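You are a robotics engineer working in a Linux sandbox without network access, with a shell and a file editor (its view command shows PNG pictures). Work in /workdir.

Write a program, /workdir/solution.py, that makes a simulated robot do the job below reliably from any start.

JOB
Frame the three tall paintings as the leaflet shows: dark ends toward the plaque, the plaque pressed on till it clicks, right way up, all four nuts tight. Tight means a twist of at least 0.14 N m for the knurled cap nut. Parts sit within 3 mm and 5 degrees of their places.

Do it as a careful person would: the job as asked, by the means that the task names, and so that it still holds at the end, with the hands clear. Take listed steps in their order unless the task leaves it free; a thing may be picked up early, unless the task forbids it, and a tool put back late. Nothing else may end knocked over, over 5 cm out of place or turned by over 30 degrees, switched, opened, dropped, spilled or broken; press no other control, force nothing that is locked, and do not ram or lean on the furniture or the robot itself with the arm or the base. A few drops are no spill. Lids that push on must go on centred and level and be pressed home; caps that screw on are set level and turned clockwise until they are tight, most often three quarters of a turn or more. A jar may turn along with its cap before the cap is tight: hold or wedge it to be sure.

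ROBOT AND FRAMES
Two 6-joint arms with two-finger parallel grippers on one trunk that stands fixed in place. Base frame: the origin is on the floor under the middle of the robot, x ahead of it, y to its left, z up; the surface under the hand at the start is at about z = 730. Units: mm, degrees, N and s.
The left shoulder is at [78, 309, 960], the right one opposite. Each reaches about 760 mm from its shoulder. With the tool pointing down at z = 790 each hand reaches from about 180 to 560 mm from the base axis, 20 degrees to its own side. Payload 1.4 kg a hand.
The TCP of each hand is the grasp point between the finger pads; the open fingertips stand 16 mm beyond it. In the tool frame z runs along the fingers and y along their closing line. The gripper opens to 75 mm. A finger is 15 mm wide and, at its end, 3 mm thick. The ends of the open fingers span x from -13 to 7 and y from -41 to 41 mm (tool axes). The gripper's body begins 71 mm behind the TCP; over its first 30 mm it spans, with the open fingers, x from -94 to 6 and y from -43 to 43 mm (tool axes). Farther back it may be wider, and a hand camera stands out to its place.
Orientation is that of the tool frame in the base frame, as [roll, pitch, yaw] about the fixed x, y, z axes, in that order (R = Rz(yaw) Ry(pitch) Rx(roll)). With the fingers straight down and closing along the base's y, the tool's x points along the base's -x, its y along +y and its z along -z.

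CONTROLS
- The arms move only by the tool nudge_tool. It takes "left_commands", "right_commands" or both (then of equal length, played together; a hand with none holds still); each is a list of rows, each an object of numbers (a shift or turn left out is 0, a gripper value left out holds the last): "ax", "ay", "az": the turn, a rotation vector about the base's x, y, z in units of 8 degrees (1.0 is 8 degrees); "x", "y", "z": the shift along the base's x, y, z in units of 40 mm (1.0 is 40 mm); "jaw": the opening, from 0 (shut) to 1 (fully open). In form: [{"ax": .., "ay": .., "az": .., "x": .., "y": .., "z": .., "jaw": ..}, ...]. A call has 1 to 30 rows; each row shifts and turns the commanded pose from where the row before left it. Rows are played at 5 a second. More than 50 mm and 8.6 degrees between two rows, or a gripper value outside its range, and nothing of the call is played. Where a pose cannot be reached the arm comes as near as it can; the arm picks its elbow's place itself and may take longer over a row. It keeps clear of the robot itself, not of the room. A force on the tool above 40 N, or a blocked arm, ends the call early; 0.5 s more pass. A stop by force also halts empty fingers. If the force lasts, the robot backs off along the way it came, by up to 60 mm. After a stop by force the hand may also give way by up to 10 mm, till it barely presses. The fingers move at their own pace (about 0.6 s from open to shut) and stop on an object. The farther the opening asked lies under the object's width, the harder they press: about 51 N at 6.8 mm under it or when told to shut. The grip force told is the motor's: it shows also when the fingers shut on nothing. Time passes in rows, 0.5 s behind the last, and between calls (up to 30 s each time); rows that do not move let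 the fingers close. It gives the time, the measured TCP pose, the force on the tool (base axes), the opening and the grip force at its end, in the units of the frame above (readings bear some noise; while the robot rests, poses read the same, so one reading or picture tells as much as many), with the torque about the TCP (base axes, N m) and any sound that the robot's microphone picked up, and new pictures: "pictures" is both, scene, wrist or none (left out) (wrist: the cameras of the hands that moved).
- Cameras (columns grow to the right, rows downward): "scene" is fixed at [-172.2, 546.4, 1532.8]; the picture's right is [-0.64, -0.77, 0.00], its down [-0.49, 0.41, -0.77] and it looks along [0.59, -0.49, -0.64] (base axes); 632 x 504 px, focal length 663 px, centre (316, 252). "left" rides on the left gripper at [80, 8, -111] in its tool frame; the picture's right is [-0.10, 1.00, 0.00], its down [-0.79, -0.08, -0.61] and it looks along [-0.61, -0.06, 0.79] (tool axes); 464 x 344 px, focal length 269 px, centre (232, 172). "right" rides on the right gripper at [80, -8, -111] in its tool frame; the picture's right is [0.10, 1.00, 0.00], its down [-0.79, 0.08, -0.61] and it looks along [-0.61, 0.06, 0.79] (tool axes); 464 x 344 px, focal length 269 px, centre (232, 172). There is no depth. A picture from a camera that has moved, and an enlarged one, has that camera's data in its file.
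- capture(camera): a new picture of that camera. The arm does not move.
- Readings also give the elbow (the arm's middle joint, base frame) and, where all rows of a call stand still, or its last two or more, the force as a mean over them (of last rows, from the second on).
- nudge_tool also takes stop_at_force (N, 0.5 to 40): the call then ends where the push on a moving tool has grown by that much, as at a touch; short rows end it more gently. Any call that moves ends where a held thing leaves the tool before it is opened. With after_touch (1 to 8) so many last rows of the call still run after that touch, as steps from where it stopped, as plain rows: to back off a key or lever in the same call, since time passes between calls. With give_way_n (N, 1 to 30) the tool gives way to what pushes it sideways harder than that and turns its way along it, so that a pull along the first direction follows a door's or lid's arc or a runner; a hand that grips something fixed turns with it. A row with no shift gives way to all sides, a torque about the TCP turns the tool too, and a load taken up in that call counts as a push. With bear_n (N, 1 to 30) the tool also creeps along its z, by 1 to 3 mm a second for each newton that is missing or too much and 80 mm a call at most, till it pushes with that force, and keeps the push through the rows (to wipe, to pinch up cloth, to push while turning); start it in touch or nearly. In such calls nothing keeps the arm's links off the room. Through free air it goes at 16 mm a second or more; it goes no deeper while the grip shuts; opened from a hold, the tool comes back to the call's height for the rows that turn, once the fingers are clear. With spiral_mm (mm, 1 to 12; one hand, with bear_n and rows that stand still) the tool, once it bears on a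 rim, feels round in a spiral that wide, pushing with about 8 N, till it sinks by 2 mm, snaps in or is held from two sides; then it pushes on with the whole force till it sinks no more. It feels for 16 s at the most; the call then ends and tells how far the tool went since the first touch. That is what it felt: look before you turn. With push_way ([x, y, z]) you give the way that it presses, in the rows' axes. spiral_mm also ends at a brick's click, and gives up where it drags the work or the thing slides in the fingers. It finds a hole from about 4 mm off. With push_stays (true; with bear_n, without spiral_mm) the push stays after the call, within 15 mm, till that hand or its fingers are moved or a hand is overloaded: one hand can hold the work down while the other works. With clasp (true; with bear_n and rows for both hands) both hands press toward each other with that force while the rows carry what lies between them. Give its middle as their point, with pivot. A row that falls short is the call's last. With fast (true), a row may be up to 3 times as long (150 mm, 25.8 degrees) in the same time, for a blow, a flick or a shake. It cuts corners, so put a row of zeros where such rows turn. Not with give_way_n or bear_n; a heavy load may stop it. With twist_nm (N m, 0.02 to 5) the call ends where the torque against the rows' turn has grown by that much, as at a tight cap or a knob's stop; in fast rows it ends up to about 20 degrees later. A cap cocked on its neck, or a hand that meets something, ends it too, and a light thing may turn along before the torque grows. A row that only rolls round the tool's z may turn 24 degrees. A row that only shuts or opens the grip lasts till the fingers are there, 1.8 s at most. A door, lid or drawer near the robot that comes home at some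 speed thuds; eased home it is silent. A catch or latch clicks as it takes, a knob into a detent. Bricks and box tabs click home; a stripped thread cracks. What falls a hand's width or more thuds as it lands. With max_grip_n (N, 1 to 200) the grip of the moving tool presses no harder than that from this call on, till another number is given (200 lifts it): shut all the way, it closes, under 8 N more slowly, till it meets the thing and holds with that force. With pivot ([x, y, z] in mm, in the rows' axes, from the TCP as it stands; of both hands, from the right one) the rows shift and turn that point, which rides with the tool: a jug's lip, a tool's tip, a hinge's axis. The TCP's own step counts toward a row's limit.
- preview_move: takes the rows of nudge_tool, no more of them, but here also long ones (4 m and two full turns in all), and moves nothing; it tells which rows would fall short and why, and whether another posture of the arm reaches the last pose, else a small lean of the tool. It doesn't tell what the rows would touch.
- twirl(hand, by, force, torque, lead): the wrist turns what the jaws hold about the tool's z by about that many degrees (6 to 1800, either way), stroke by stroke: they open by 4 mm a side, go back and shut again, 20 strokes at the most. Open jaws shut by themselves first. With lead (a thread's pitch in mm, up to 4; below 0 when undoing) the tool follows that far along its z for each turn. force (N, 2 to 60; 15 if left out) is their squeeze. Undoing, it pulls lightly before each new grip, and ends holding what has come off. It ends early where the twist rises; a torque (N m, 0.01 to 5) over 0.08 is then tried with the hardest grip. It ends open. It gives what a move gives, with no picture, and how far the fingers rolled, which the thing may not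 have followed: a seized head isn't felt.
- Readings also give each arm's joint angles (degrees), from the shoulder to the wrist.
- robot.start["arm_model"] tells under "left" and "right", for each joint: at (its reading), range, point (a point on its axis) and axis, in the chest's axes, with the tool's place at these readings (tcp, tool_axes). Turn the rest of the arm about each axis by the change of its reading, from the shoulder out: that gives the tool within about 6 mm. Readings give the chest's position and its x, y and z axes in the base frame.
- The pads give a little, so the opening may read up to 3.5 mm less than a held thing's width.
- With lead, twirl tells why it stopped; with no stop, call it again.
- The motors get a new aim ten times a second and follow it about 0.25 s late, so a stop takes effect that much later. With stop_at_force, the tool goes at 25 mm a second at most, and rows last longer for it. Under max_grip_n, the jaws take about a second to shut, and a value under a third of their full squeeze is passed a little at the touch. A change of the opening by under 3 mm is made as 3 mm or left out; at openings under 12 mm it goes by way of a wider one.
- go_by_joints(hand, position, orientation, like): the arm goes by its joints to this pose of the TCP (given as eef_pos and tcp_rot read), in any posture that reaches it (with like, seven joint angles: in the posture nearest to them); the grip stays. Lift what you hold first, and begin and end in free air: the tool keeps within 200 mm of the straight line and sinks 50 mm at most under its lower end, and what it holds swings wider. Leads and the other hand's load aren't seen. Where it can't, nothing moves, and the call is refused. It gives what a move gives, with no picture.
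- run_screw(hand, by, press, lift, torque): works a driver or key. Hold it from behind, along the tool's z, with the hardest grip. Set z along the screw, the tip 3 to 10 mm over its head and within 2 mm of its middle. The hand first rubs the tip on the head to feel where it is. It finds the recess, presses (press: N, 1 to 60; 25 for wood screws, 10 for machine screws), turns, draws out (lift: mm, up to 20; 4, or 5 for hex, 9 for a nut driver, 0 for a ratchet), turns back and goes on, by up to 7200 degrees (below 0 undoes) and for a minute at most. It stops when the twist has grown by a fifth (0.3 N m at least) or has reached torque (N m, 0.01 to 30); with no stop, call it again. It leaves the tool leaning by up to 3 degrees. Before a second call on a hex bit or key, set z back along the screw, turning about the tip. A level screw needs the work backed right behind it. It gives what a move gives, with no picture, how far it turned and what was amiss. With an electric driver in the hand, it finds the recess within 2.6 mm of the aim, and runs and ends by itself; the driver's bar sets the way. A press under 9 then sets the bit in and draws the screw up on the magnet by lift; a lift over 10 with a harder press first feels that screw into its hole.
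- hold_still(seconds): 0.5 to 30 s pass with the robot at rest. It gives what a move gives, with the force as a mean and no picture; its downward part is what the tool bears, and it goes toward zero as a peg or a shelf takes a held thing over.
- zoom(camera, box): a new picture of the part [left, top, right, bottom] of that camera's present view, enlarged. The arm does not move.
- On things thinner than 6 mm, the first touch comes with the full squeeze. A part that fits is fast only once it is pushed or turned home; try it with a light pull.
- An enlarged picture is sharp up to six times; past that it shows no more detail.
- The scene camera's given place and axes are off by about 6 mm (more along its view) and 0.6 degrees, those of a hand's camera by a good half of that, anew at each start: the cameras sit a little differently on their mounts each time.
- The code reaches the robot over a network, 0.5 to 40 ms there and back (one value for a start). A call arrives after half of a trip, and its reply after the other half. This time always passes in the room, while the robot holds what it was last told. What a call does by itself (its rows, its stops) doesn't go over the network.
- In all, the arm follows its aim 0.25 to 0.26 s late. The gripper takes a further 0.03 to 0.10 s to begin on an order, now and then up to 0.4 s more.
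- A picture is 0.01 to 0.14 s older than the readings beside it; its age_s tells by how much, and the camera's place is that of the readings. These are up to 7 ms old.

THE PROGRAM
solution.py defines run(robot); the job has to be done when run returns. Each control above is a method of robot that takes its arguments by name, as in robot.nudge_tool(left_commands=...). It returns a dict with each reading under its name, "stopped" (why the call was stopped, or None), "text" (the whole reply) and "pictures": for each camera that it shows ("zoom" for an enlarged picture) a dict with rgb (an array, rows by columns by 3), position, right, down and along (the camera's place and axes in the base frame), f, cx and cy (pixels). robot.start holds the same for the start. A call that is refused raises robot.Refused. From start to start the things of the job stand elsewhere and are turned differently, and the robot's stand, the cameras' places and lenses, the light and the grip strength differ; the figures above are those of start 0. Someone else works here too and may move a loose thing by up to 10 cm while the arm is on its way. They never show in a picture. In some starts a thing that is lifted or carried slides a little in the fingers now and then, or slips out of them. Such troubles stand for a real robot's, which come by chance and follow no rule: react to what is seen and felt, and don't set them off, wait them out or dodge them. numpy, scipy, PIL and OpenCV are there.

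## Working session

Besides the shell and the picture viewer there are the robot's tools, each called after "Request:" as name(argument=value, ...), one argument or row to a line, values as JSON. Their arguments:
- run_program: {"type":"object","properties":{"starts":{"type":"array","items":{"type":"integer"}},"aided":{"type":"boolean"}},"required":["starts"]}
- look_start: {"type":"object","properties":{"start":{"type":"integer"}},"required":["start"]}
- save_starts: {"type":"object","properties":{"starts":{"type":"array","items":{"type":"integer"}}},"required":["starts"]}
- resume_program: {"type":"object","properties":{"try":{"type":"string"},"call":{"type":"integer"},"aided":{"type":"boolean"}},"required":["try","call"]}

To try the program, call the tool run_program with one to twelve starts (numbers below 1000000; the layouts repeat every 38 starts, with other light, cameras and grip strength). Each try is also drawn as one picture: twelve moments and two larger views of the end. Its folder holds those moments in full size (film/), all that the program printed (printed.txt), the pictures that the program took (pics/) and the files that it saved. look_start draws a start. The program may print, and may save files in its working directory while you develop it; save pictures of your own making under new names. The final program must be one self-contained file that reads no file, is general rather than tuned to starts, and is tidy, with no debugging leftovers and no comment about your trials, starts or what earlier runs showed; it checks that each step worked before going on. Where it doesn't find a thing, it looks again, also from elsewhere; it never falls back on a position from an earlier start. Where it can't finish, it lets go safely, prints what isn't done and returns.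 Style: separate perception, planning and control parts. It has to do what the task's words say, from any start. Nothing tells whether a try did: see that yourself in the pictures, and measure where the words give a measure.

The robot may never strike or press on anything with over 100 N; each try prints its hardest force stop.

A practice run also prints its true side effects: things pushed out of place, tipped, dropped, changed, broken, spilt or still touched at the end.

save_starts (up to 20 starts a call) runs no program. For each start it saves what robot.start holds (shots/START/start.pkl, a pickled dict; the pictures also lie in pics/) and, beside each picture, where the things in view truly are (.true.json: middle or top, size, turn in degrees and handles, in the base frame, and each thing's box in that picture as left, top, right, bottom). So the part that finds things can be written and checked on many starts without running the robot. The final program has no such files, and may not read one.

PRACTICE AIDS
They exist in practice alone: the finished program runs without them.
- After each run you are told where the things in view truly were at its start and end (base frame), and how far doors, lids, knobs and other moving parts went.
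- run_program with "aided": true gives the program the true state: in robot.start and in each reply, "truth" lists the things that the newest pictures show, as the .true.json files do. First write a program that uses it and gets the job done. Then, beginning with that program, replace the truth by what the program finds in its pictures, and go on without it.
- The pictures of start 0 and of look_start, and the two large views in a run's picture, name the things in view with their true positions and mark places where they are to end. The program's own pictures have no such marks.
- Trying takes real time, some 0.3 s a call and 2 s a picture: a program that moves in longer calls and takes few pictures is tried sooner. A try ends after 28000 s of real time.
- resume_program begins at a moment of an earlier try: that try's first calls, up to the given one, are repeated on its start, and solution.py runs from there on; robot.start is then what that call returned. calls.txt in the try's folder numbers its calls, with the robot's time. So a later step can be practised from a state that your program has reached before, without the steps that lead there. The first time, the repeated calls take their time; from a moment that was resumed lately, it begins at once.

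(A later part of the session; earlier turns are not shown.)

```bash
cd /workdir && cat src/f_plan.py
```

```text
# ======================================================================
# Planning: where each part belongs, how to hold it and how to get it there
# ======================================================================


class Slot(NamedTuple):
    """A part's place on the board, and the height of its origin when it first meets what it goes onto."""
    kind: str
    local: np.ndarray
    entry: float


SLOTS = ([Slot('cleat', flat_pose(x, 10, BOARD_TOP, 90), PEG_TOP) for x in COLUMNS]
         + [Slot(colour + ' painting', flat_pose(x, 10, BOARD_TOP + 7, 90), BOARD_TOP + 14)
            for colour, x in zip(('orange', 'pink', 'blue'), COLUMNS)]
         + [Slot('plaque', flat_pose(0, PLAQUE_Y, BOARD_TOP), PIN_TOP - 1)]
         + [Slot('long rail', flat_pose(0, y, BOARD_TOP), STUD_TOP) for y in (STUD_Y, -STUD_Y)]
         + [Slot('short rail', flat_pose(x, 0, BOARD_TOP, 90), STUD_TOP - 12) for x in (STUD_X, -STUD_X)]
         + [Slot('nut', flat_pose(x, y, NUT_SEAT), STUD_TOP)
            for x, y in ((STUD_X, STUD_Y), (-STUD_X, -STUD_Y), (-STUD_X, STUD_Y), (STUD_X, -STUD_Y))])

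LEANS = (0, 8, 16, 24, 32, -10, -20, -30)
GRIP_DEPTH = {'cleat': 10, 'plaque': 8, 'rail': 11, 'nut': 13.5}
CARRY_HEIGHT, BODY_FRONT, STROKE = 62.0, 165.0, 40.0
MEETING_HEIGHT, HANDOVER_LIFT, BACK_OFF = 840.0, 60.0, 45.0
PARKED = {'left': pose((290, 480, 930), TOOL_DOWN), 'right': pose((290, -480, 930), TOOL_DOWN)}


class Grasp(NamedTuple):
    """A hand, its tool pose in the part's frame, the part's width between the fingers and their opening before."""
    cost: float
    hand: str
    local: np.ndarray
    width: float
    opening: float


class Leg(NamedTuple):
    """A grasp and where it brings the part; there the other hand may take it over."""
    cost: float
    grasp: Grasp
    goal: np.ndarray
    taker: Grasp = None


def lacking(world):
    """The kinds of the parts that the job needs and that haven't been found."""
    return list((Counter(slot.kind for slot in SLOTS) - Counter(thing.kind for thing in world.things)).elements())


def pinches(tip, up, closing, width, cost):
    """Grasps from the side up, at all leans about the closing line, with the fingertips as low as the point tip."""
    upright = np.c_[np.cross(up, closing), closing, -up]
    for lean, hand in itertools.product(LEANS, BASES):
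        R = upright @ rot(EY * -lean)
        origin = tip + up * 7.25 * abs(np.sin(np.radians(lean))) - R @ (-1.25, 0, FINGER_TIP)
        yield Grasp(cost + ((lean - 4) / 20) ** 2 * (1 + (lean < 0)), hand, pose(origin, R), width, width + 6)


def grasps(kind, T, shallower=0):
    """The ways to take a part that lies at T. Long parts are held so that the camera sees their near end."""
    size, vertical = SHAPES[kind].size, T[2, :3]
    k = np.abs(vertical).argmax()
    up = np.eye(3)[k] * np.sign(vertical[k])
    closings = [side * axis for axis in np.eye(3) for side in (1, -1) if axis @ up == 0 and axis @ size < 62]
    if kind == 'nut' and abs(vertical[2]) > 0.98:
        closings = [rot(EZ * yaw) @ EX for yaw in range(0, 360, 20)]
    elif kind == 'nut':
        up, closings = vertical, [side * unit(np.cross(EZ, vertical)) for side in (1, -1)]
    found = []
    for closing in closings:
        back = np.cross(up, closing)
        height, width, length = (np.linalg.norm(size * axis) for axis in (up, closing, back))
        tip = EZ * size[2] / 2 + up * (height / 2 + shallower - min(GRIP_DEPTH.get(family(kind), 11), height - 2.5))
        for shift, cost in ((max(length / 2 - 53, 0), 0), (length / 2 - 35, 0.6))[:1 + (length > 100)]:
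            found += pinches(tip + shift * back, up, closing, width, cost + 2 * (width > length + 4))
    return found


def similarity(grasp, other):
    """From 0 to 1: how much two grasps of a part are the same."""
    turn = np.linalg.norm(step_between(grasp.local, other.local)[3:])
    return (grasp.hand == other.hand) * (0.2 + 0.8 * max(1 - turn / 50, 0))


def alike(kind, T):
    """The poses in which a part looks as it does at T."""
    period = {'nut': 20, 'cleat': 180, 'rail': 180}.get(family(kind), 360)
    return [T @ flat_pose(0, 0, 0, yaw) for yaw in range(0, 360, period)]


def lowest(kind, T):
    return apply(T, SHAPES[kind].points)[:, 2].min()


def levelled(thing):
    """A thing's pose, without a tilt that is too small to be sure of."""
    T = thing.T
    return flat_pose(*T[:3, 3], yaw_of(T)) if tilt_of(T) < (12 if thing.kind == 'nut' else 3) else T


def fallen(kind, T):
    """Where a part comes to stand that is let go at T, on one edge of its underside."""
    if not 10 < tilt_of(T) < 60:
        return T
    points = apply(T, SHAPES[kind].points)
    edge = points[points[:, 2] < points[:, 2].min() + 1].mean(0)
    return pose(edge, rot(unit(np.cross(T[:3, 2], EZ)) * tilt_of(T))) @ pose(-edge) @ T


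def offset(world, thing, place):
    """A part's step from its place on the board, in the place's axes."""
    return step_between(np.eye(4), inv(world.board.T @ place) @ thing.T)


def nearest_place(world, slot, T):
    """Of the poses on the board that fill a slot, the one turned most like T."""
    return min(alike(slot.kind, slot.local), key=lambda place: np.linalg.norm(step_between(world.board.T @ place, T)[3:]))


def sits_in(world, thing, slot):
    """Whether a part sits in a slot or, if it is a nut, at any height on the slot's stud."""
    place = inv(thing.T) @ world.board.T @ nearest_place(world, slot, thing.T)
    if thing.kind == 'nut':
        x, y, z = apply(inv(world.board.T @ slot.local), thing.middle)
        return np.hypot(x, y) < 10.5 and 0 < z < 22
    return np.linalg.norm(apply(place, thing.shape.corners()) - thing.shape.corners(), axis=1).max() < 3.5


def end_heights(world, thing, place):
    """How high the lower and the higher end of a part are over its place."""
    step = offset(world, thing, place)
    return step[2] + np.array([-1, 1]) * (thing.shape.size[0] / 2 - 9) * abs(np.radians(step[4]))


def carry_lift(kind, T):
    """How far a part at T must rise to clear everything."""
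    return max(TABLE_Z + CARRY_HEIGHT - lowest(kind, T), 20)


def reach_cost(world, hand, T, spare=3.0):
    """How awkward the true tool pose T is for the arm, above all a stretched one; infinite without so many degrees to spare."""
    q = world.tools[hand].rough_reading_for(T)
    margin = np.r_[np.minimum(q - JOINT_LOW, JOINT_HIGH - q) - (0, 0, 5, 0, 0, 0), (apply(T, HAND_BULK)[:, 0].min() - BODY_FRONT) / 2 + 2]
    nearness = np.maximum(1 - margin / (20, 20, 30, 12, 20, 25, 10), 0)
    return np.inf if margin.min() < spare else float(nearness ** 2 @ (1, 1, 6 if q[2] < 90 else 1, 1, 1, 1, 1))


class Scene:
    """What stands in the way of a hand that works on one thing."""

    def __init__(self, world, thing):
        self.world, self.thing = world, thing
        self.bodies = [(shape, inv(T)) for shape, T in world.bodies(thing)]
        # A part that seems sunk in what it stands on shows by how much heights are misjudged around it.
        height = lowest(thing.kind, thing.T) - TABLE_Z if thing else 0
        self.sunk = TRAY_TOP - height if 3 < height < TRAY_TOP else max(-height, 0)
        self.ground = [(shape, inv(raised(T, -self.sunk))) for name, (shape, T) in world.fixtures.items() if name != 'mat']

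    @staticmethod
    def gap(bodies, points):
        near = [(shape, back) for shape, back in bodies
                if (np.abs(apply(back, points[0])) < shape.size / 2 + 250).all()]
        return min([shape.distance(apply(back, points)) for shape, back in near], default=99)

    def room(self, T, opening):
        """The room that the fingers have beside things; none where the hand meets the table or its bulk anything."""
        fingers, bulk = apply(T, finger_points(opening)), apply(T, HAND_BULK)
        below = min(fingers[:, 2].min() - TABLE_Z + self.sunk, self.gap(self.ground, fingers))
        if below < 1 or min(bulk[:, 2].min() - TABLE_Z, self.gap(self.bodies + self.ground, bulk)) < 7:
            return 0
        return min(self.gap(self.bodies, fingers), 3 * below)

    def best_opening(self, T, width):
        """The most room that the open fingers can have on both their sides, and the opening for it."""
        return max((min(self.room(T, width + 2 * gap), gap), width + 2 * gap) for gap in (7, 5, 4, 2.5, 1.5))

    def reach(self, grasp, T, lift):
        tool = T @ grasp.local
        cost = reach_cost(self.world, grasp.hand, tool)
        return cost if cost == np.inf else cost + reach_cost(self.world, grasp.hand, raised(tool, lift)) / 2

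    def blind(self, grasp, T):
        """The share of a part at T that other things hide from the camera of the hand that takes it."""
        eye, points = (T @ grasp.local @ self.world.cameras[grasp.hand].local)[:3, 3], apply(T, self.thing.shape.points[::7])
        return np.any([shape.hides(apply(back, points), apply(back, eye)) for shape, back in self.bodies], axis=0).mean()

    def touchy(self, grasp, T):
        """Whether the pose T gets out of reach if the part tips a little in the fingers."""
        tipped = [T @ grasp.local @ PAD @ pose(R=rot(EY * turn)) @ inv(PAD) for turn in (3, -3)]
        return any(reach_cost(self.world, grasp.hand, tool, spare=-1) == np.inf for tool in tipped)

    def allows(self, hand, T, opening):
        """Whether a hand can just about take the true tool pose T."""
        return reach_cost(self.world, hand, T, spare=-2) < np.inf and self.room(raised(T, 1), opening) > 0

    def picks(self, shallower=0):
        """The grasps that fit the thing where it lies, each with its best opening; the easiest first."""
        T, found = levelled(self.thing), []
        lift = carry_lift(self.thing.kind, T)
        for grasp in grasps(self.thing.kind, T, shallower):
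            cost = self.reach(grasp, T, lift)
            if cost < np.inf:
                room, opening = self.best_opening(T @ grasp.local, grasp.width)
                if room > 1:
                    cost += 2 / room + 2 * self.blind(grasp, T) + sum(similarity(grasp, old) for old in self.thing.tried)
                    found.append(grasp._replace(cost=grasp.cost + cost, opening=opening))
        return sorted(found, key=lambda grasp: grasp.cost) if found or shallower else self.picks(3)

    def best_leg(self, options, goals, bound=np.inf, stroke=0):
        """The cheapest leg to one of the goals, or None. There the fingers must be level, and able to turn by stroke."""
        best, lift = None, carry_lift(self.thing.kind, goals[0])
        for grasp, goal in itertools.product(options, goals):
            if grasp.cost >= bound:
                break
            level = abs((goal @ grasp.local)[2, 1]) < 0.3
            cost = grasp.cost + self.reach(grasp, goal, lift) if level else np.inf
            if cost < bound and stroke:
                cost += self.reach(grasp, goal @ flat_pose(0, 0, 0, stroke), 0)
            if cost < bound:
                room = self.room(goal @ grasp.local, grasp.width + 1)
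                cost += 2 / (room + 1) + 3 * self.touchy(grasp, goal) if room > 0.3 else np.inf
            if cost < bound:
                best, bound = Leg(cost, grasp, goal), cost
        return best


def resting_places(world, thing, turns, keep_out):
    """Free level places for the thing, turned in one of these ways: on the mat, a tray, the table or the paintings."""
    cells = {name: footprint(*body) for name, body in world.fixtures.items()}
    tray = cells['green tray'] | cells['yellow tray']
    level = (tray | cells['mat'] | world.bare) & (cv2.morphologyEx(np.uint8(tray), cv2.MORPH_GRADIENT, np.ones((9, 9))) == 0)
    taken = [footprint(shape, T, 0) for shape, T in world.bodies(thing) + keep_out] + [cells['leaflet']]
    level, free = (MAP_STEP * cv2.distanceTransform(np.uint8(mask), cv2.DIST_L2, 3)
                   for mask in (level, ~np.any(taken, axis=0)))
    middles = np.argwhere(level[::8, ::8] > 0) * 8
    body = (grid(np.linspace(-0.5, 0.5, 15), (-0.5, 0, 0.5), (-0.5, 0.5))) * thing.shape.size
    places = []
    for R in turns:
        under = np.clip(middles[:, None] + (body @ R.T)[:, :2] / MAP_STEP, 0, np.array(MAP_X.shape) - 1).astype(int)
        space = free[under[..., 0], under[..., 1]].min(1)
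        fits = (level[under[..., 0], under[..., 1]].min(1) > 0) & (space > 14)
        for (i, j), gap in zip(middles[fits], space[fits]):
            T = pose((MAP_X[i, j], MAP_Y[i, j], 0) - R[:, 2] * thing.shape.size[2] / 2, R)
            cost = np.hypot(*(T[:2, 3] - thing.T[:2, 3])) / 400 + 20 / min(gap, 40) + tilt_of(T) / 25
            places.append((cost + 1.5 * (not tray[i, j] and not cells['mat'][i, j]), T, tray[i, j]))
    places = [(cost, raised(T, TABLE_Z + TRAY_TOP * on_tray - lowest(thing.kind, T)))
              for cost, T, on_tray in places]
    if upright(thing) and sum(t.kind.endswith('painting') and t.parent is world.board for t in world.things) == 3:
        spots = [world.board.T @ flat_pose(x, 10, PAINTING_TOP, yaw) for x in COLUMNS for yaw in (0, 90, 180, 270)
                 if x == 0 or thing.kind == 'nut']
        places += [(3.0, T) for T in spots]
    return sorted(places, key=lambda place: place[0])


def upright(thing):
    return tilt_of(thing.T) < (12 if thing.kind == 'nut' else 40)


def righted(thing):
    """Orientations in which a part that is let go falls upright or, from its back, onto its side."""
    R, tilt = thing.T[:3, :3], tilt_of(thing.T)
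    if tilt > 135:
        return [R @ rot(axis * turn) for axis in (EX, EY) for turn in (55, -55)]
    return [rot(unit(np.cross(R[:, 2], EZ)) * (tilt - left)) @ R for left in (0, 25, 36) if left < tilt]


def as_it_lies(thing):
    """The level orientation that is nearest to the thing's own."""
    R = thing.T[:3, :3]
    k = np.abs(R[2]).argmax()
    return [np.eye(3) if upright(thing) else rot(np.degrees(np.cross(R[:, k] * np.sign(R[2, k]), EZ))) @ R]


def plan_rest(world, thing, picks, ways, onward=None, keep_out=()):
    """A leg to a free place, in one of these orientations at any yaw, from which one of the grasps onward can take it."""
    scene, best, tried = Scene(world, thing), None, 0
    round_part = thing.kind == 'nut' and upright(thing)
    turns = [rot(EZ * yaw) @ R for R in ways for yaw in range(0, 360, 360 if round_part else 30)]
    for cost, T in resting_places(world, thing, turns, list(keep_out))[:6000]:
        bound, goals = best.cost if best else np.inf, alike(thing.kind, T) if round_part else [T]
        if tried > 60 or cost >= bound:
            break
        if onward:
            second = scene.best_leg(onward, alike(thing.kind, T), bound - cost)
            if not second:
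                continue
            cost += second.cost
        first = scene.best_leg(picks, goals, bound - cost)
        best = first._replace(cost=first.cost + cost) if first else best
        tried += best is not None
    return best


def varied(options, count):
    """The first grasps of each hand that differ in more than their turn about a nut's axis."""
    chosen = {}
    for grasp in options:
        key = grasp.hand, round(grasp.local[2, 2], 2), round(grasp.local[2, 0], 2), round(np.hypot(*grasp.local[:2, 3]))
        chosen.setdefault(key, grasp)
    return list(chosen.values())[:count]


def hands_apart(world, still, moving):
    """Whether an arm keeps off another, still one. Each is given as its hand and the true tool poses that it passes."""
    def outline(hand, poses):
        joints = [joint_axes(hand, world.tools[hand].rough_reading_for(T))[0] for T in poses]
        return (np.concatenate([np.linspace(points[2:4], points[3:5], 5).reshape(-1, 3) for points in joints]),
                np.concatenate([apply(T, np.r_[finger_points(45.0)[::3], HAND_BULK]) for T in poses]))

    gaps = [[cdist(a, b).min() for a in outline(*still)] for b in outline(*moving)]
    return (np.array(gaps) > [(120, 75), (75, 22)]).all()


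def from_parking(world, hand, T):
    """The true tool poses on a hand's way between its parking place and T."""
    tool = world.tools[hand]
    return [tool.true_pose(q, np.zeros(6)) for q in np.linspace(tool.reading_for(PARKED[hand]), tool.reading_for(T), 16)]


def plan_handover(world, rail, picks):
    """A leg that holds a rail in the air, a quarter turn nearer to upright, for the other hand to take its other end."""
    scene, legs, back = Scene(world, rail), [], pose(-BACK_OFF * EZ)
    for x, y, yaw in grid(range(320, 500, 40), range(-160, 161, 80), range(0, 360, 20)):
        T = flat_pose(x, y, MEETING_HEIGHT, yaw) @ pose(R=rot(EX * 90 * (tilt_of(rail.T) > 135)))
        corners = apply(T, rail.shape.corners())
        if Scene.gap(scene.ground, corners) < 25 or corners[:, 0].min() < BODY_FRONT + 30:
            continue
        givers = [grasp._replace(cost=cost) for grasp in picks[:12] for tool in [T @ grasp.local]
                  for cost in [grasp.cost + reach_cost(world, grasp.hand, tool) + reach_cost(world, grasp.hand, tool @ back)] if cost < np.inf]
        takers = grasps(rail.kind, T) if givers else []
        for taker in takers + [grasp._replace(cost=grasp.cost + 1, local=shifted(grasp.local, -2 * grasp.local[0, 3] * EX)) for grasp in takers]:
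            cost = taker.cost + scene.reach(taker, T, HANDOVER_LIFT)
            legs += [Leg(cost + giver.cost, giver, T, taker._replace(opening=taker.width + 14)) for giver in givers
                     if cost < np.inf and giver.hand != taker.hand and giver.local[0, 3] * taker.local[0, 3] < 0]
    for leg in sorted(legs, key=lambda leg: leg.cost)[:400]:
        giver, taker = leg.grasp.hand, leg.taker.hand
        gives, takes = leg.goal @ leg.grasp.local, leg.goal @ leg.taker.local
        if (min(scene.room(gives, 45.0), scene.room(takes, 45.0)) > 10
                and hands_apart(world, (giver, [gives]), (taker, from_parking(world, taker, raised(takes, HANDOVER_LIFT)) + [takes]))
                and hands_apart(world, (taker, [takes]), (giver, from_parking(world, giver, gives @ back)))):
            return leg
    return None


def plan_righting(world, thing, picks):
    """A leg that brings a part nearer to upright or, failing that, lays it where that can be done."""
    if family(thing.kind) == 'rail':
        return plan_handover(world, thing, picks)
    onward = [grasp for grasp in grasps(thing.kind, thing.T) if grasp.local[2, 0] > 0 and grasp.local[2, 2] < -0.3]
    return plan_rest(world, thing, picks, righted(thing)) or plan_rest(world, thing, picks, as_it_lies(thing), onward)


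def plan_leg(world, thing, slot):
    """The next leg of a part's way to its slot, and whether it ends there."""
    scene, goal = Scene(world, thing), world.board.T @ slot.local
    picks = scene.picks()
    if not upright(thing):
        return plan_righting(world, thing, picks), False
    if thing.kind == 'nut':
        picks = varied(picks, 12)
    direct = scene.best_leg(picks, alike(thing.kind, goal), stroke=-STROKE * (thing.kind == 'nut'))
    if direct and (direct.cost < 2.5 or thing.relayed and not thing.tried):
        return direct, True
    onward = [grasp._replace(cost=leg.cost) for grasp in grasps(thing.kind, goal)
              for leg in [scene.best_leg([grasp], [goal], stroke=-STROKE * (thing.kind == 'nut'))] if leg]
    onward.sort(key=lambda grasp: grasp.cost)
    relay = onward and plan_rest(world, thing, picks[:12], as_it_lies(thing), varied(onward, 6) if thing.kind == 'nut' else onward[:10])
    return (direct, True) if direct and not (relay and relay.cost < direct.cost + 1) else (relay or None, False)


def crowding(world, thing):
    """The loose part that lies nearest to a thing, if it is near enough to be in the fingers' way."""
    gaps = [(thing.shape.distance(apply(inv(thing.T) @ other.T, other.shape.points)), other)
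            for other in world.loose_parts() if other is not thing]
    return min(gaps + [(16, None)], key=lambda pair: pair[0])[1]


def turn_of(thing, goal):
    """Orders the parts for a slot: one that lies there already, then those least tried and nearest."""
    distance = np.linalg.norm(thing.middle - goal[:3, 3])
    return distance > 40, len(thing.tried) // 2, distance


def free_turn(scene, hand, T, centre, opening):
    """How far the true tool pose T can turn clockwise about the upright line through centre."""
    for turn in range(0, 210, 10):
        there = swung(T, centre, -turn)
        if reach_cost(scene.world, hand, there) > 1.2 or scene.room(raised(there, 2), opening) < 1:
            break
    return turn - 10


def plan_stroke(world, nut):
    """The grasp from which a nut on its stud can be turned best, and by how much; or None."""
    scene, T, options = Scene(world, nut), levelled(nut), []
    for grasp in grasps('nut', T):
        if reach_cost(world, grasp.hand, T @ grasp.local) < 1.2 < reach_cost(world, grasp.hand, swung(T @ grasp.local, T[:3, 3], 20)):
            turn = free_turn(scene, grasp.hand, T @ grasp.local, T[:3, 3], grasp.width + 20)
            options += [(grasp.cost - turn / 40, grasp._replace(opening=grasp.width + 20), turn)] * (turn >= 30)
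    return min(options, key=lambda option: option[0])[1:] if options else None


def vantage(world, hand, point, yaw, lean, distance):
    """A free tool pose, with about that yaw and lean, from which the hand's camera looks at a point; or None."""
    camera, scene = camera_in_tool(hand), Scene(world, None)
    options = grid((0, 25, -25, 50, -50, 75, -75), range(-27, 58, 4), (0, 30, 60, 100))
    for turn, tried, farther in sorted(options, key=lambda o: abs(o[0]) / 2 + abs(o[1] - lean) + o[2] / 4):
        R = rot(EZ * (yaw + turn)) @ rot(EY * -tried) @ TOOL_DOWN
        T = pose(point - R @ (camera[:3, 3] + (distance + farther) * unit(camera[:3, 2] + 0.17 * camera[:3, 1])), R)
        fingers, bulk = apply(T, finger_points(FULL_OPENING)), apply(T, HAND_BULK)
        if (reach_cost(world, hand, T) < 1 and fingers[:, 2].min() > TABLE_Z + CARRY_HEIGHT
                and bulk[:, 0].min() > BODY_FRONT + 20 and Scene.gap(scene.ground, bulk) > 20):
            return T
    return None


def table_edge(world):
    shape, T = world.fixtures['mat']
    return apply(T, shape.corners())[:, 0].min() - 22


def board_hull(start, end):
    """Bodies that cover the board's way between two poses."""
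    step = step_between(start, end)
    return [(SHAPES['board'], moved(start, step * share)) for share in np.linspace(0, 1, 8)]


def working_pose(world):
    """Where to slide the board: between the trays, and as near the table's edge as the reach to its far studs needs."""
    T, shape = world.board.T, world.board.shape
    trays = [(body, inv(at)) for name, (body, at) in world.fixtures.items() if name.endswith('tray')]
    outline = shape.points[shape.points[:, 2] == 2]
    skew, options = wrap(yaw_of(T), 90), []
    for share, y in itertools.product((0, 0.5, 1), np.arange(-40, 41, 5) + world.fixtures['mat'][1][1, 3]):
        goal = flat_pose(0, y, TABLE_Z, yaw_of(T) - share * skew)
        goal[0, 3] = max(table_edge(world) + 4 - apply(goal, outline)[:, 0].min(), 385)
        gap = min(Scene.gap(trays, apply(at, outline)) for _, at in board_hull(T, goal)[3:])
        studs = apply(goal, grid((-STUD_X, STUD_X), (-STUD_Y, STUD_Y), [0]))[:, :2]
        far = max(min(np.linalg.norm(stud - base[:2]) for base in BASES.values()) for stud in studs)
        cost = far / 20 + max(280 - studs[:, 0].min(), 0) / 6 - min(gap, 17) + abs(share * skew) / 20 + abs(y - T[1, 3]) / 40
        options.append((cost, shifted(goal, -EX * np.clip(far - 510, 0, 13))))
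    return min(options, key=lambda option: option[0])[1]


def plan_slide(world, goal):
    """A leg that takes the board by two of its pegs and slides it to goal."""
    board = world.board
    scene = Scene(world, board)
    studs = [(block_shape((8, 8, STUD_TOP), 1000), flat_pose(x, y, 0)) for x, y, _ in grid((-STUD_X, STUD_X), (-STUD_Y, STUD_Y), [0])]
    legs = []
    for x, y, side in itertools.product((-32, 32), PEG_ROWS, (-1, 1)):
        for grasp in pinches(np.array([x, y, BOARD_TOP + 2.5]), EZ, side * EX, 70, 0):
            cost = grasp.cost + scene.reach(grasp, board.T, 50) + scene.reach(grasp, goal, 50)
            if cost < np.inf:
                legs.append(Leg(cost, grasp._replace(opening=FULL_OPENING), goal))
    for leg in sorted(legs, key=lambda leg: leg.cost):
        hand = apply(leg.grasp.local, np.r_[finger_points(FULL_OPENING), HAND_BULK])
        if (min(scene.room(T @ leg.grasp.local, FULL_OPENING) for T in (board.T, goal)) > 4
                and Scene.gap([(shape, inv(T)) for shape, T in studs], hand) > 8):
            return leg
    return None


def safe_path(world, hand, start, end, held):
    """Joint readings from start to end that keep the hand, and the points that it holds, off table, leaflet and robot."""
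    tool, points = world.tools[hand], np.r_[finger_points(FULL_OPENING), HAND_BULK, held]
    leaflet = inv(world.fixtures['leaflet'][1]) if 'leaflet' in world.fixtures else pose((-9999, 0, 0))

    def excess(q):
        p = apply(tool.true_pose(q, np.zeros(6)), points)
        x, y, _ = apply(leaflet, p).T
        return np.maximum([TABLE_Z + CARRY_HEIGHT - p[:, 2].min(), BODY_FRONT - p[:, 0].min(),
                           np.minimum(x + 65, 340 - np.abs(y)).max()], 0)

    step = step_between(forward(hand, start), forward(hand, end))
    count = int(max(np.linalg.norm(step[:3]) / 24, np.linalg.norm(step[3:]) / 5, np.abs(end - start).max() / 5)) + 2
    first, last, path = excess(start), excess(end), []
    for share in (1 - np.cos(np.linspace(0, np.pi, count + 1)[1:])) / 2:
        q = start + share * (end - start)
        low, near, far = np.maximum(excess(q) - first - share * (last - first), 0)
        path.append(inverse(hand, shifted(forward(hand, q), (near - far, 0, low))))
    return path
```

```bash
cd /workdir && cat src/a_geom.py | sed -n 1,146p; grep -n -A14 "^HAND_BULK\|^def finger_points" src/*.py | cut -c1-200 | head -60
```

```text
import contextlib
import copy
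import functools
import itertools
from collections import Counter
from typing import NamedTuple

import cv2
import numpy as np
from scipy.linalg import block_diag
from scipy.spatial.distance import cdist
from scipy.spatial.transform import Rotation

# ======================================================================
# Geometry helpers. Poses are 4x4 matrices; lengths in mm, angles in degrees.
# ======================================================================

EX, EY, EZ = np.eye(3)


def unit(v):
    return np.asarray(v, float) / np.linalg.norm(v)


def grid(*axes):
    return np.array(list(itertools.product(*axes)), float)


def wrap(angle, period=360.0):
    return (angle + period / 2) % period - period / 2


def rot(vector):
    """Rotation matrix of a rotation vector."""
    return cv2.Rodrigues(np.radians(np.asarray(vector, float)))[0]


def rotvec(R):
    return Rotation.from_matrix(R).as_rotvec(degrees=True)


def pose(p=(0, 0, 0), R=None):
    T = np.eye(4)
    T[:3, 3] = p
    if R is not None:
        T[:3, :3] = R
    return T


def flat_pose(x, y, z, yaw=0.0):
    return pose((x, y, z), rot(EZ * yaw))


def inv(T):
    return pose(-T[:3, :3].T @ T[:3, 3], T[:3, :3].T)


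def apply(T, points):
    return np.asarray(points, float) @ T[:3, :3].T + T[:3, 3]


def moved(T, step):
    """T shifted by step[:3] and turned about its own origin by step[3:], in the outer axes."""
    return pose(T[:3, 3] + step[:3], rot(step[3:]) @ T[:3, :3])


def step_between(A, B):
    """The step for which moved(A, step) is B."""
    return np.r_[B[:3, 3] - A[:3, 3], rotvec(B[:3, :3] @ A[:3, :3].T)]


def shifted(T, shift):
    return pose(T[:3, 3] + shift, T[:3, :3])


def raised(T, height):
    return shifted(T, EZ * height)


def swung(T, centre, turn):
    """T turned about the upright line through centre."""
    return pose(centre, rot(EZ * turn)) @ shifted(T, -centre)


def yaw_of(T):
    return np.degrees(np.arctan2(T[1, 0], T[0, 0]))


def tilt_of(T):
    return np.degrees(np.arccos(np.clip(T[2, 2], -1, 1)))


# ======================================================================
# Arm kinematics. Joint 1 and joint 6 count anticlockwise seen from above for both arms.
# ======================================================================

BASES = {'left': np.array([60.0, 300.0, 960.0]), 'right': np.array([60.0, -300.0, 960.0])}
SHOULDER_OUT, UPPER_ARM, WRIST_DROP = 20.0, 264.0, 74.0
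FOREARM, FOREARM_BEND = np.hypot(245.0, 60.0), np.degrees(np.arctan2(60.0, 245.0))
WRIST_IN_TOOL = np.array([-44.0, 0.0, -166.3])
TOOL_DOWN = np.diag([-1.0, 1.0, -1.0])
JOINT_LOW = np.array([-100.0, -40.0, 22.0, -84.0, -80.0, -115.0])
JOINT_HIGH = np.array([100.0, 110.0, 170.0, 84.0, 80.0, 115.0])


def joint_axes(hand, q):
    """A point on each joint's axis, the axes, and the TCP's orientation."""
    upper, fore, last = np.radians([q[1], q[1] + q[2] - FOREARM_BEND, q[1] + q[2] + q[3]])
    links = [(0, 0, 0), (SHOULDER_OUT, 0, 0)]
    links += [(length * np.sin(a), 0, length * np.cos(a))
              for length, a in ((UPPER_ARM, upper), (FOREARM, fore), (WRIST_DROP, last))]
    swing = rot(EZ * q[0])
    pitched = swing @ rot(EY * (q[1] + q[2] + q[3] - 180))
    rolled = pitched @ rot(EX * q[4])
    points = BASES[hand] + np.cumsum(links + [(0, 0, 0)], axis=0) @ swing.T
    axes = np.array([EZ, swing[:, 1], swing[:, 1], swing[:, 1], pitched[:, 0], rolled[:, 2]])
    return points, axes, rolled @ rot(EZ * q[5]) @ TOOL_DOWN


def forward(hand, q):
    """Pose of the TCP at the joint angles q."""
    points, _, R = joint_axes(hand, q)
    return pose(points[5] - R @ WRIST_IN_TOOL, R)


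def inverse(hand, T):
    """Joint angles for the TCP pose T (elbow up); beyond the arm's length, those of the stretched arm."""
    w = apply(T, WRIST_IN_TOOL) - BASES[hand]
    swing = np.degrees(np.arctan2(w[1], w[0]))
    M = rot(EZ * -swing) @ T[:3, :3] @ TOOL_DOWN
    side = np.degrees(np.arcsin(np.clip(-M[1, 2], -1, 1)))
    last = np.degrees(np.arctan2(M[0, 2], M[2, 2])) + 180
    spin = np.degrees(np.arctan2(M[1, 0], M[1, 1]))
    r = np.hypot(w[0], w[1]) - SHOULDER_OUT - WRIST_DROP * np.sin(np.radians(last))
    z = w[2] - WRIST_DROP * np.cos(np.radians(last))
    c = np.clip((r * r + z * z - UPPER_ARM ** 2 - FOREARM ** 2) / (2 * UPPER_ARM * FOREARM), -1, 0.9925)
    bend = np.arccos(c)
    upper = np.degrees(np.arctan2(r, z) - np.arctan2(FOREARM * np.sin(bend), UPPER_ARM + FOREARM * c))
    elbow = np.degrees(bend) + FOREARM_BEND
    return np.array([swing, upper, elbow, last - upper - elbow, side, spin])


def jacobian(hand, q):
    """The TCP's step for one degree of each joint, in columns."""
    points, axes, R = joint_axes(hand, q)
    return np.c_[np.radians(np.cross(axes, points[5] - R @ WRIST_IN_TOOL - points)), axes].T
src/b_shapes.py:185:HAND_BULK = np.r_[grid(np.linspace(-94, 6, 9), np.linspace(-43, 43, 8), [-71]),
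src/b_shapes.py-186-                  grid(np.linspace(-94, 6, 9), (-50, 50), (-101, -150)),
src/b_shapes.py-187-                  grid((66, 78, 90, 102), (-20, -7, 7, 20), (-100, -134)), [(-44, 0, -240)]]
src/b_shapes.py-188-
src/b_shapes.py-189-
src/b_shapes.py-190-def finger_sections(opening):
src/b_shapes.py-191-    """For each of the two fingers, the corners of its sections."""
src/b_shapes.py-192-    return np.array([[[(x, side * (opening / 2 + y), FINGER_TIP - up) for x in (back, FINGER_FRONT) for y in faces]
src/b_shapes.py-193-                      for up, back, *faces in FINGER_SECTIONS] for side in (-1, 1)])
src/b_shapes.py-194-
src/b_shapes.py-195-
src/b_shapes.py-196-@functools.lru_cache(maxsize=64)
src/b_shapes.py:197:def finger_points(opening):
src/b_shapes.py-198-    """Points all over the two fingers."""
src/b_shapes.py-199-    points = []
src/b_shapes.py-200-    for up in (0, 3, 6, 10, 14, 19, 25, 32, 40, 50, 60, 68):
src/b_shapes.py-201-        back, thick = (np.interp(up, FINGER_SECTIONS[:, 0], FINGER_SECTIONS[:, k]) for k in (1, 2))
src/b_shapes.py-202-        across = np.array([-thick, 0, opening, opening + thick]) - opening / 2
src/b_shapes.py-203-        points.append(grid(np.linspace(back, FINGER_FRONT, 4 + up // 6), across, [FINGER_TIP - up]))
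src/b_shapes.py-204-    return np.concatenate(points)
src/b_shapes.py-205-
src/b_shapes.py-206-
src/b_shapes.py-207-def open_hand_shape(hand):
src/b_shapes.py-208-    """The outline of the open hand as its own camera sees it."""
src/b_shapes.py-209-    shape = Shape((100, 120, 90))
src/b_shapes.py-210-    shape.box((-94, -43, -101), (-90, 43, -95))
src/b_shapes.py-211-    outline = [(6, 59.8, -45.5), (6, 45.7, -11.5), (6, 40.7, 15.8), (6, 38.0, 15.8), (-8.5, 38.4, 15.8), (-48.5, 41.2, -23.5)]
```

```bash
cd /workdir && cat src/g_control.py
```

```text
# ======================================================================
# Control: moving soft, sticky joints to where the cameras say the hand must be
# ======================================================================

# Per joint, in degrees: how far the command must lead to move it, when held or as a one-row kick; upward and downward.
LEADS = np.array([[(0.25, 1.15, 0.55, 0.7, 0.6, 0.52), (0.25, 1.4, 0.9, 0.74, 0.6, 0.52)],
                  [(0.25, 2.0, 0.9, 0.98, 0.95, 0.76), (0.25, 2.5, 1.8, 1.1, 0.95, 0.83)]])
KICK_YIELD = np.array([1, 0.6, 0.42, 0.4, 0.34, 0.36])
SCATTER = np.array([0.1, 0.25, 0.35, 0.13, 0.09, 0.08])
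STIFFNESS = np.radians([80, 80, 80, 40, 10, 10])
SHAKE = np.c_[np.zeros((6, 3)), np.array([(1, 1, 0), (-1, 0, 1), (0, -1, -1), (-1, 1, 0), (1, 0, -1), (0, -1, 1)]) * (1.7, 1.6, 1.2)]
ROW_KEYS, ROW_UNITS = ('x', 'y', 'z', 'ax', 'ay', 'az'), np.array([40, 40, 40, 8, 8, 8])


class Setback(Exception):
    """A step didn't work; the part in question has to be looked at afresh."""


def lead(move):
    return np.where(move > 0, LEADS[0, 0], -LEADS[0, 1]) * (np.abs(move) > 0.2)


def gauge(T, at, tolerances, slant=(0, 0)):
    """Measures a step of the tool pose T in tolerances of the pose at; steps along the slant count as upright ones."""
    shear = np.eye(6)
    shear[:2, 2] = -np.asarray(slant)
    return np.diag(1 / np.asarray(tolerances, float)) @ both(at[:3, :3].T) @ shear @ lever(T, at)


def pad_gauge(T, tolerances, tilt=3):
    """A gauge at the fingertips of the tool pose T, with tolerances along the pads, across them and in height."""
    across = unit(T[:3, 1] * (1, 1, 0))
    return gauge(T, pose(apply(T, PAD[:3, 3]), np.c_[np.cross(across, EZ), across, EZ]), (*tolerances, tilt, tilt, 2))


class Arms:
    """Both arms, of which one works while the other is parked."""

    def __init__(self, robot, world):
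        self.robot, self.world = robot, world
        self.leads = {hand: LEADS.copy() for hand in BASES}
        self.hand, self.command = None, None
        self.opening, self.squeeze, self.twist, self.snaps = FULL_OPENING, 0.0, 0.0, 0
        self.reply = robot.start

    @property
    def tool(self):
        return self.world.tools[self.hand]

    def read(self, reply):
        self.reply, self.opening, self.squeeze = reply, reply[self.hand + '_opening'], reply[self.hand + '_gripper_force']
        self.snaps += any(line.startswith('heard') and ('snap' in line or 'click' in line)
                          for line in reply['text'].splitlines())
        R = Rotation.from_euler('xyz', reply[self.hand + '_tcp_rot'], degrees=True).as_matrix()
        self.tool.joints = inverse(self.hand, pose(reply[self.hand + '_eef_pos'], R))
        self.tool.lag, self.twist = self.command - self.tool.joints, reply[self.hand + '_moment'][2]

    def park_both(self):
        for self.hand in BASES:
            self.command = inverse(self.hand, PARKED[self.hand])
            self.sync(self.command)

    def park(self):
        self.travel(PARKED[self.hand])

    def use(self, hand, park=True):
        if hand != self.hand:
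            if park:
                self.park()
            self.hand = hand
            self.command = self.tool.joints
            self.sync(self.command)

    def sync(self, joints):
        """Goes to these joint readings by an absolute command, so that the command is known again."""
        T = forward(self.hand, joints)
        angles = Rotation.from_matrix(T[:3, :3]).as_euler('xyz', degrees=True)
        with contextlib.suppress(self.robot.Refused):
            self.robot.go_by_joints(hand=self.hand, position=T[:3, 3].tolist(), orientation=angles.tolist())
            self.command = joints
        self.read(self.robot.hold_still(seconds=0.5))

    def play(self, path, opening=None, **options):
        """Commands the joint angles in path, one set a row. Returns whether the arm could follow."""
        rows, last = [], forward(self.hand, self.command)
        path = np.clip(path, JOINT_LOW - 1, JOINT_HIGH + 1)
        for q in path:
            step = step_between(last, forward(self.hand, q))
            parts = int(max(np.linalg.norm(step[:3]) / 48, np.linalg.norm(step[3:]) / 8.3)) + 1
            rows += [dict(zip(ROW_KEYS, (step / parts / ROW_UNITS).tolist())) for _ in range(parts)]
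            last = forward(self.hand, q)
        if opening is not None:
            rows[0]['jaw'] = float(np.clip(opening / FULL_OPENING, 0, 1))
        self.command = path[-1]
        for first in range(0, len(rows), 30):
            self.read(self.robot.nudge_tool(**{self.hand + '_commands': rows[first:first + 30]}, **options))
            stopped = self.reply['stopped']
            if stopped or 'short by' in self.reply['text']:
                self.command = self.tool.joints
                self.sync(self.command)
                if stopped:
                    raise Setback(f'the arm was stopped ({stopped})')
                return False
        return True

    def view(self, picture):
        mount = self.world.cameras[self.hand].local
        return self.world.aim(View(self.hand, picture, self.tool.joints, self.tool.lag, self.opening, mount))

    def look(self):
        return self.view(self.robot.capture(camera=self.hand)['pictures'][self.hand])

    def close_up(self, view, point, times):
        """An enlarged picture of what lies about a point of the present view."""
        half = view.size / 2 / times
        middle = np.clip(view.project(point)[0], half, view.size - half)
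        box = np.r_[middle - half, middle + half].astype(int).tolist()
        return self.view(self.robot.zoom(camera=self.hand, box=box)['pictures']['zoom'])

    def travel(self, T, held=None, opening=None):
        """A long move, above everything, to the true tool pose T."""
        start, end = self.tool.joints, self.tool.reading_for(T)
        points = apply(held.local, held.shape.corners()) if held else np.zeros((0, 3))
        path = safe_path(self.world, self.hand, start, end, points)
        self.play([q + lead(end - start) for q in [start] + path], opening)
        if np.abs(self.tool.joints - end).max() > 15:
            raise Setback('the arm got stuck on its way')
        self.sync(np.clip(end + lead(end - start), JOINT_LOW, JOINT_HIGH))

    def glide(self, T, pace=10.0):
        """A straight move to the true tool pose T, good to a few millimetres."""
        end = self.tool.reading_for(T)
        start, ahead = forward(self.hand, self.tool.joints), lead(end - self.tool.joints)
        step = step_between(start, forward(self.hand, end))
        count = int(max(np.linalg.norm(step[:3]) / pace, np.linalg.norm(step[3:]) / 5)) + 1
        path = [inverse(self.hand, moved(start, step * k / count)) for k in range(count)] + [end] * 2
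        self.play([q + ahead for q in path] + [end])

    def miss(self, T, measure):
        return np.linalg.norm(measure @ step_between(self.tool.T, T))

    def steer(self, T, measure):
        """One small move towards T with those joints that are worth their scatter. Learns the leads that they need."""
        q, before, leads = self.tool.joints, self.tool.angles, self.leads[self.hand]
        J, miss, options = measure @ jacobian(self.hand, q), measure @ step_between(self.tool.T, T), []
        for used in grid(*[(0, 1)] * 6)[1:]:
            move = np.linalg.solve((J * used).T @ (J * used) + 0.02 * np.eye(6), (J * used).T @ miss)
            options.append((np.sum((J @ move - miss) ** 2) + 0.7 * np.sum((J * used * SCATTER) ** 2), move))
        move = min(options, key=lambda option: option[0])[1]
        if np.abs(move).max() > 15:
            raise Setback('the hand is far from where it should be')
        kicked = (np.abs(move) < 0.6) & (np.arange(6) > 0)
        way = kicked.astype(int), (move < 0).astype(int), np.arange(6)
        ahead, count = np.sign(move) * leads[way], int(np.abs(move).max() / 1.5) + 1
        path = [q + (ahead + move * min(k / count, 1)) * ~kicked for k in range(count + 3)]
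        path[count // 2 + 1] = np.where(kicked, q + ahead + move / KICK_YIELD, path[count // 2 + 1])
        if self.play(path + [q + move + ahead * np.eye(6)[0]]):
            short = np.clip((move - self.tool.angles + before) * np.sign(move), -0.5, 0.5)
            learnt = leads[way] + 0.4 * short / np.where(kicked, KICK_YIELD, 1)
            leads[way] = np.clip(learnt, 0.5 * LEADS[way], 1.6 * LEADS[way])
            note('   steer', move.round(2), (move - self.tool.angles + before).round(2))

    def servo(self, T, measure, tries=5):
        """Steers until the readings put the tool within the tolerances of T."""
        for _ in range(tries):
            if self.miss(T, measure) < 1:
                break
            self.steer(T, measure)

    def sweep(self, at):
        """The shift of the pose at, which rides with the tool, for one degree of each joint."""
        return (lever(self.tool.T, at) @ jacobian(self.hand, self.tool.joints))[:3]

    def slant(self, at):
        """The sideways shift of the pose at for each millimetre that the shoulder alone lifts it."""
        way = self.sweep(at)[:, 1]
        return way[:2] / way[2]

    def press(self, drop, force, at, shake=False):
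        """Lowers the tool from the shoulder by drop, then bears down with force at the pose at."""
        sink = -self.sweep(at)[2]
        down = self.tool.joints + np.eye(6)[1] * (self.leads[self.hand][0, 0, 1] + drop / sink[1])
        strain, count = np.degrees(sink) * force / 1000 / STIFFNESS, int(force / 3) + 1
        path = [down] * 2 + [down + strain * (k + 1) / count for k in range(count)]
        self.play(path + list(path[-1] + SHAKE) * shake + [path[-1]] * 2)

    def swivel(self, T, centre, turn, shift=np.zeros(3)):
        """Moves as the true tool pose T does when it turns about the upright line through centre and shifts."""
        count = int(abs(turn) / 7.6) + 1
        path = np.array([self.tool.reading_for(shifted(swung(T, centre, turn * k), shift * k)) for k in np.linspace(0, 1, count + 1)])
        rate = np.gradient(path, axis=0) * count / abs(turn)
        self.play(path + np.where(rate > 0, *LEADS[0]) * np.clip(rate / 0.02, -1, 1))

    def grip(self, opening, squeeze=200):
        """Takes the strain out of the arm, then sets the fingers."""
        self.play([self.tool.joints])
        self.play([self.command] * 2, opening, max_grip_n=squeeze)

    def withdraw(self, lift):
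        """Lifts the hand straight up, with care over the first stretch."""
        T = self.tool.T
        for height in (7, 15):
            self.steer(raised(T, height), pad_gauge(T, (1.5, 0.7, 3)))
        self.glide(raised(T, lift))
```

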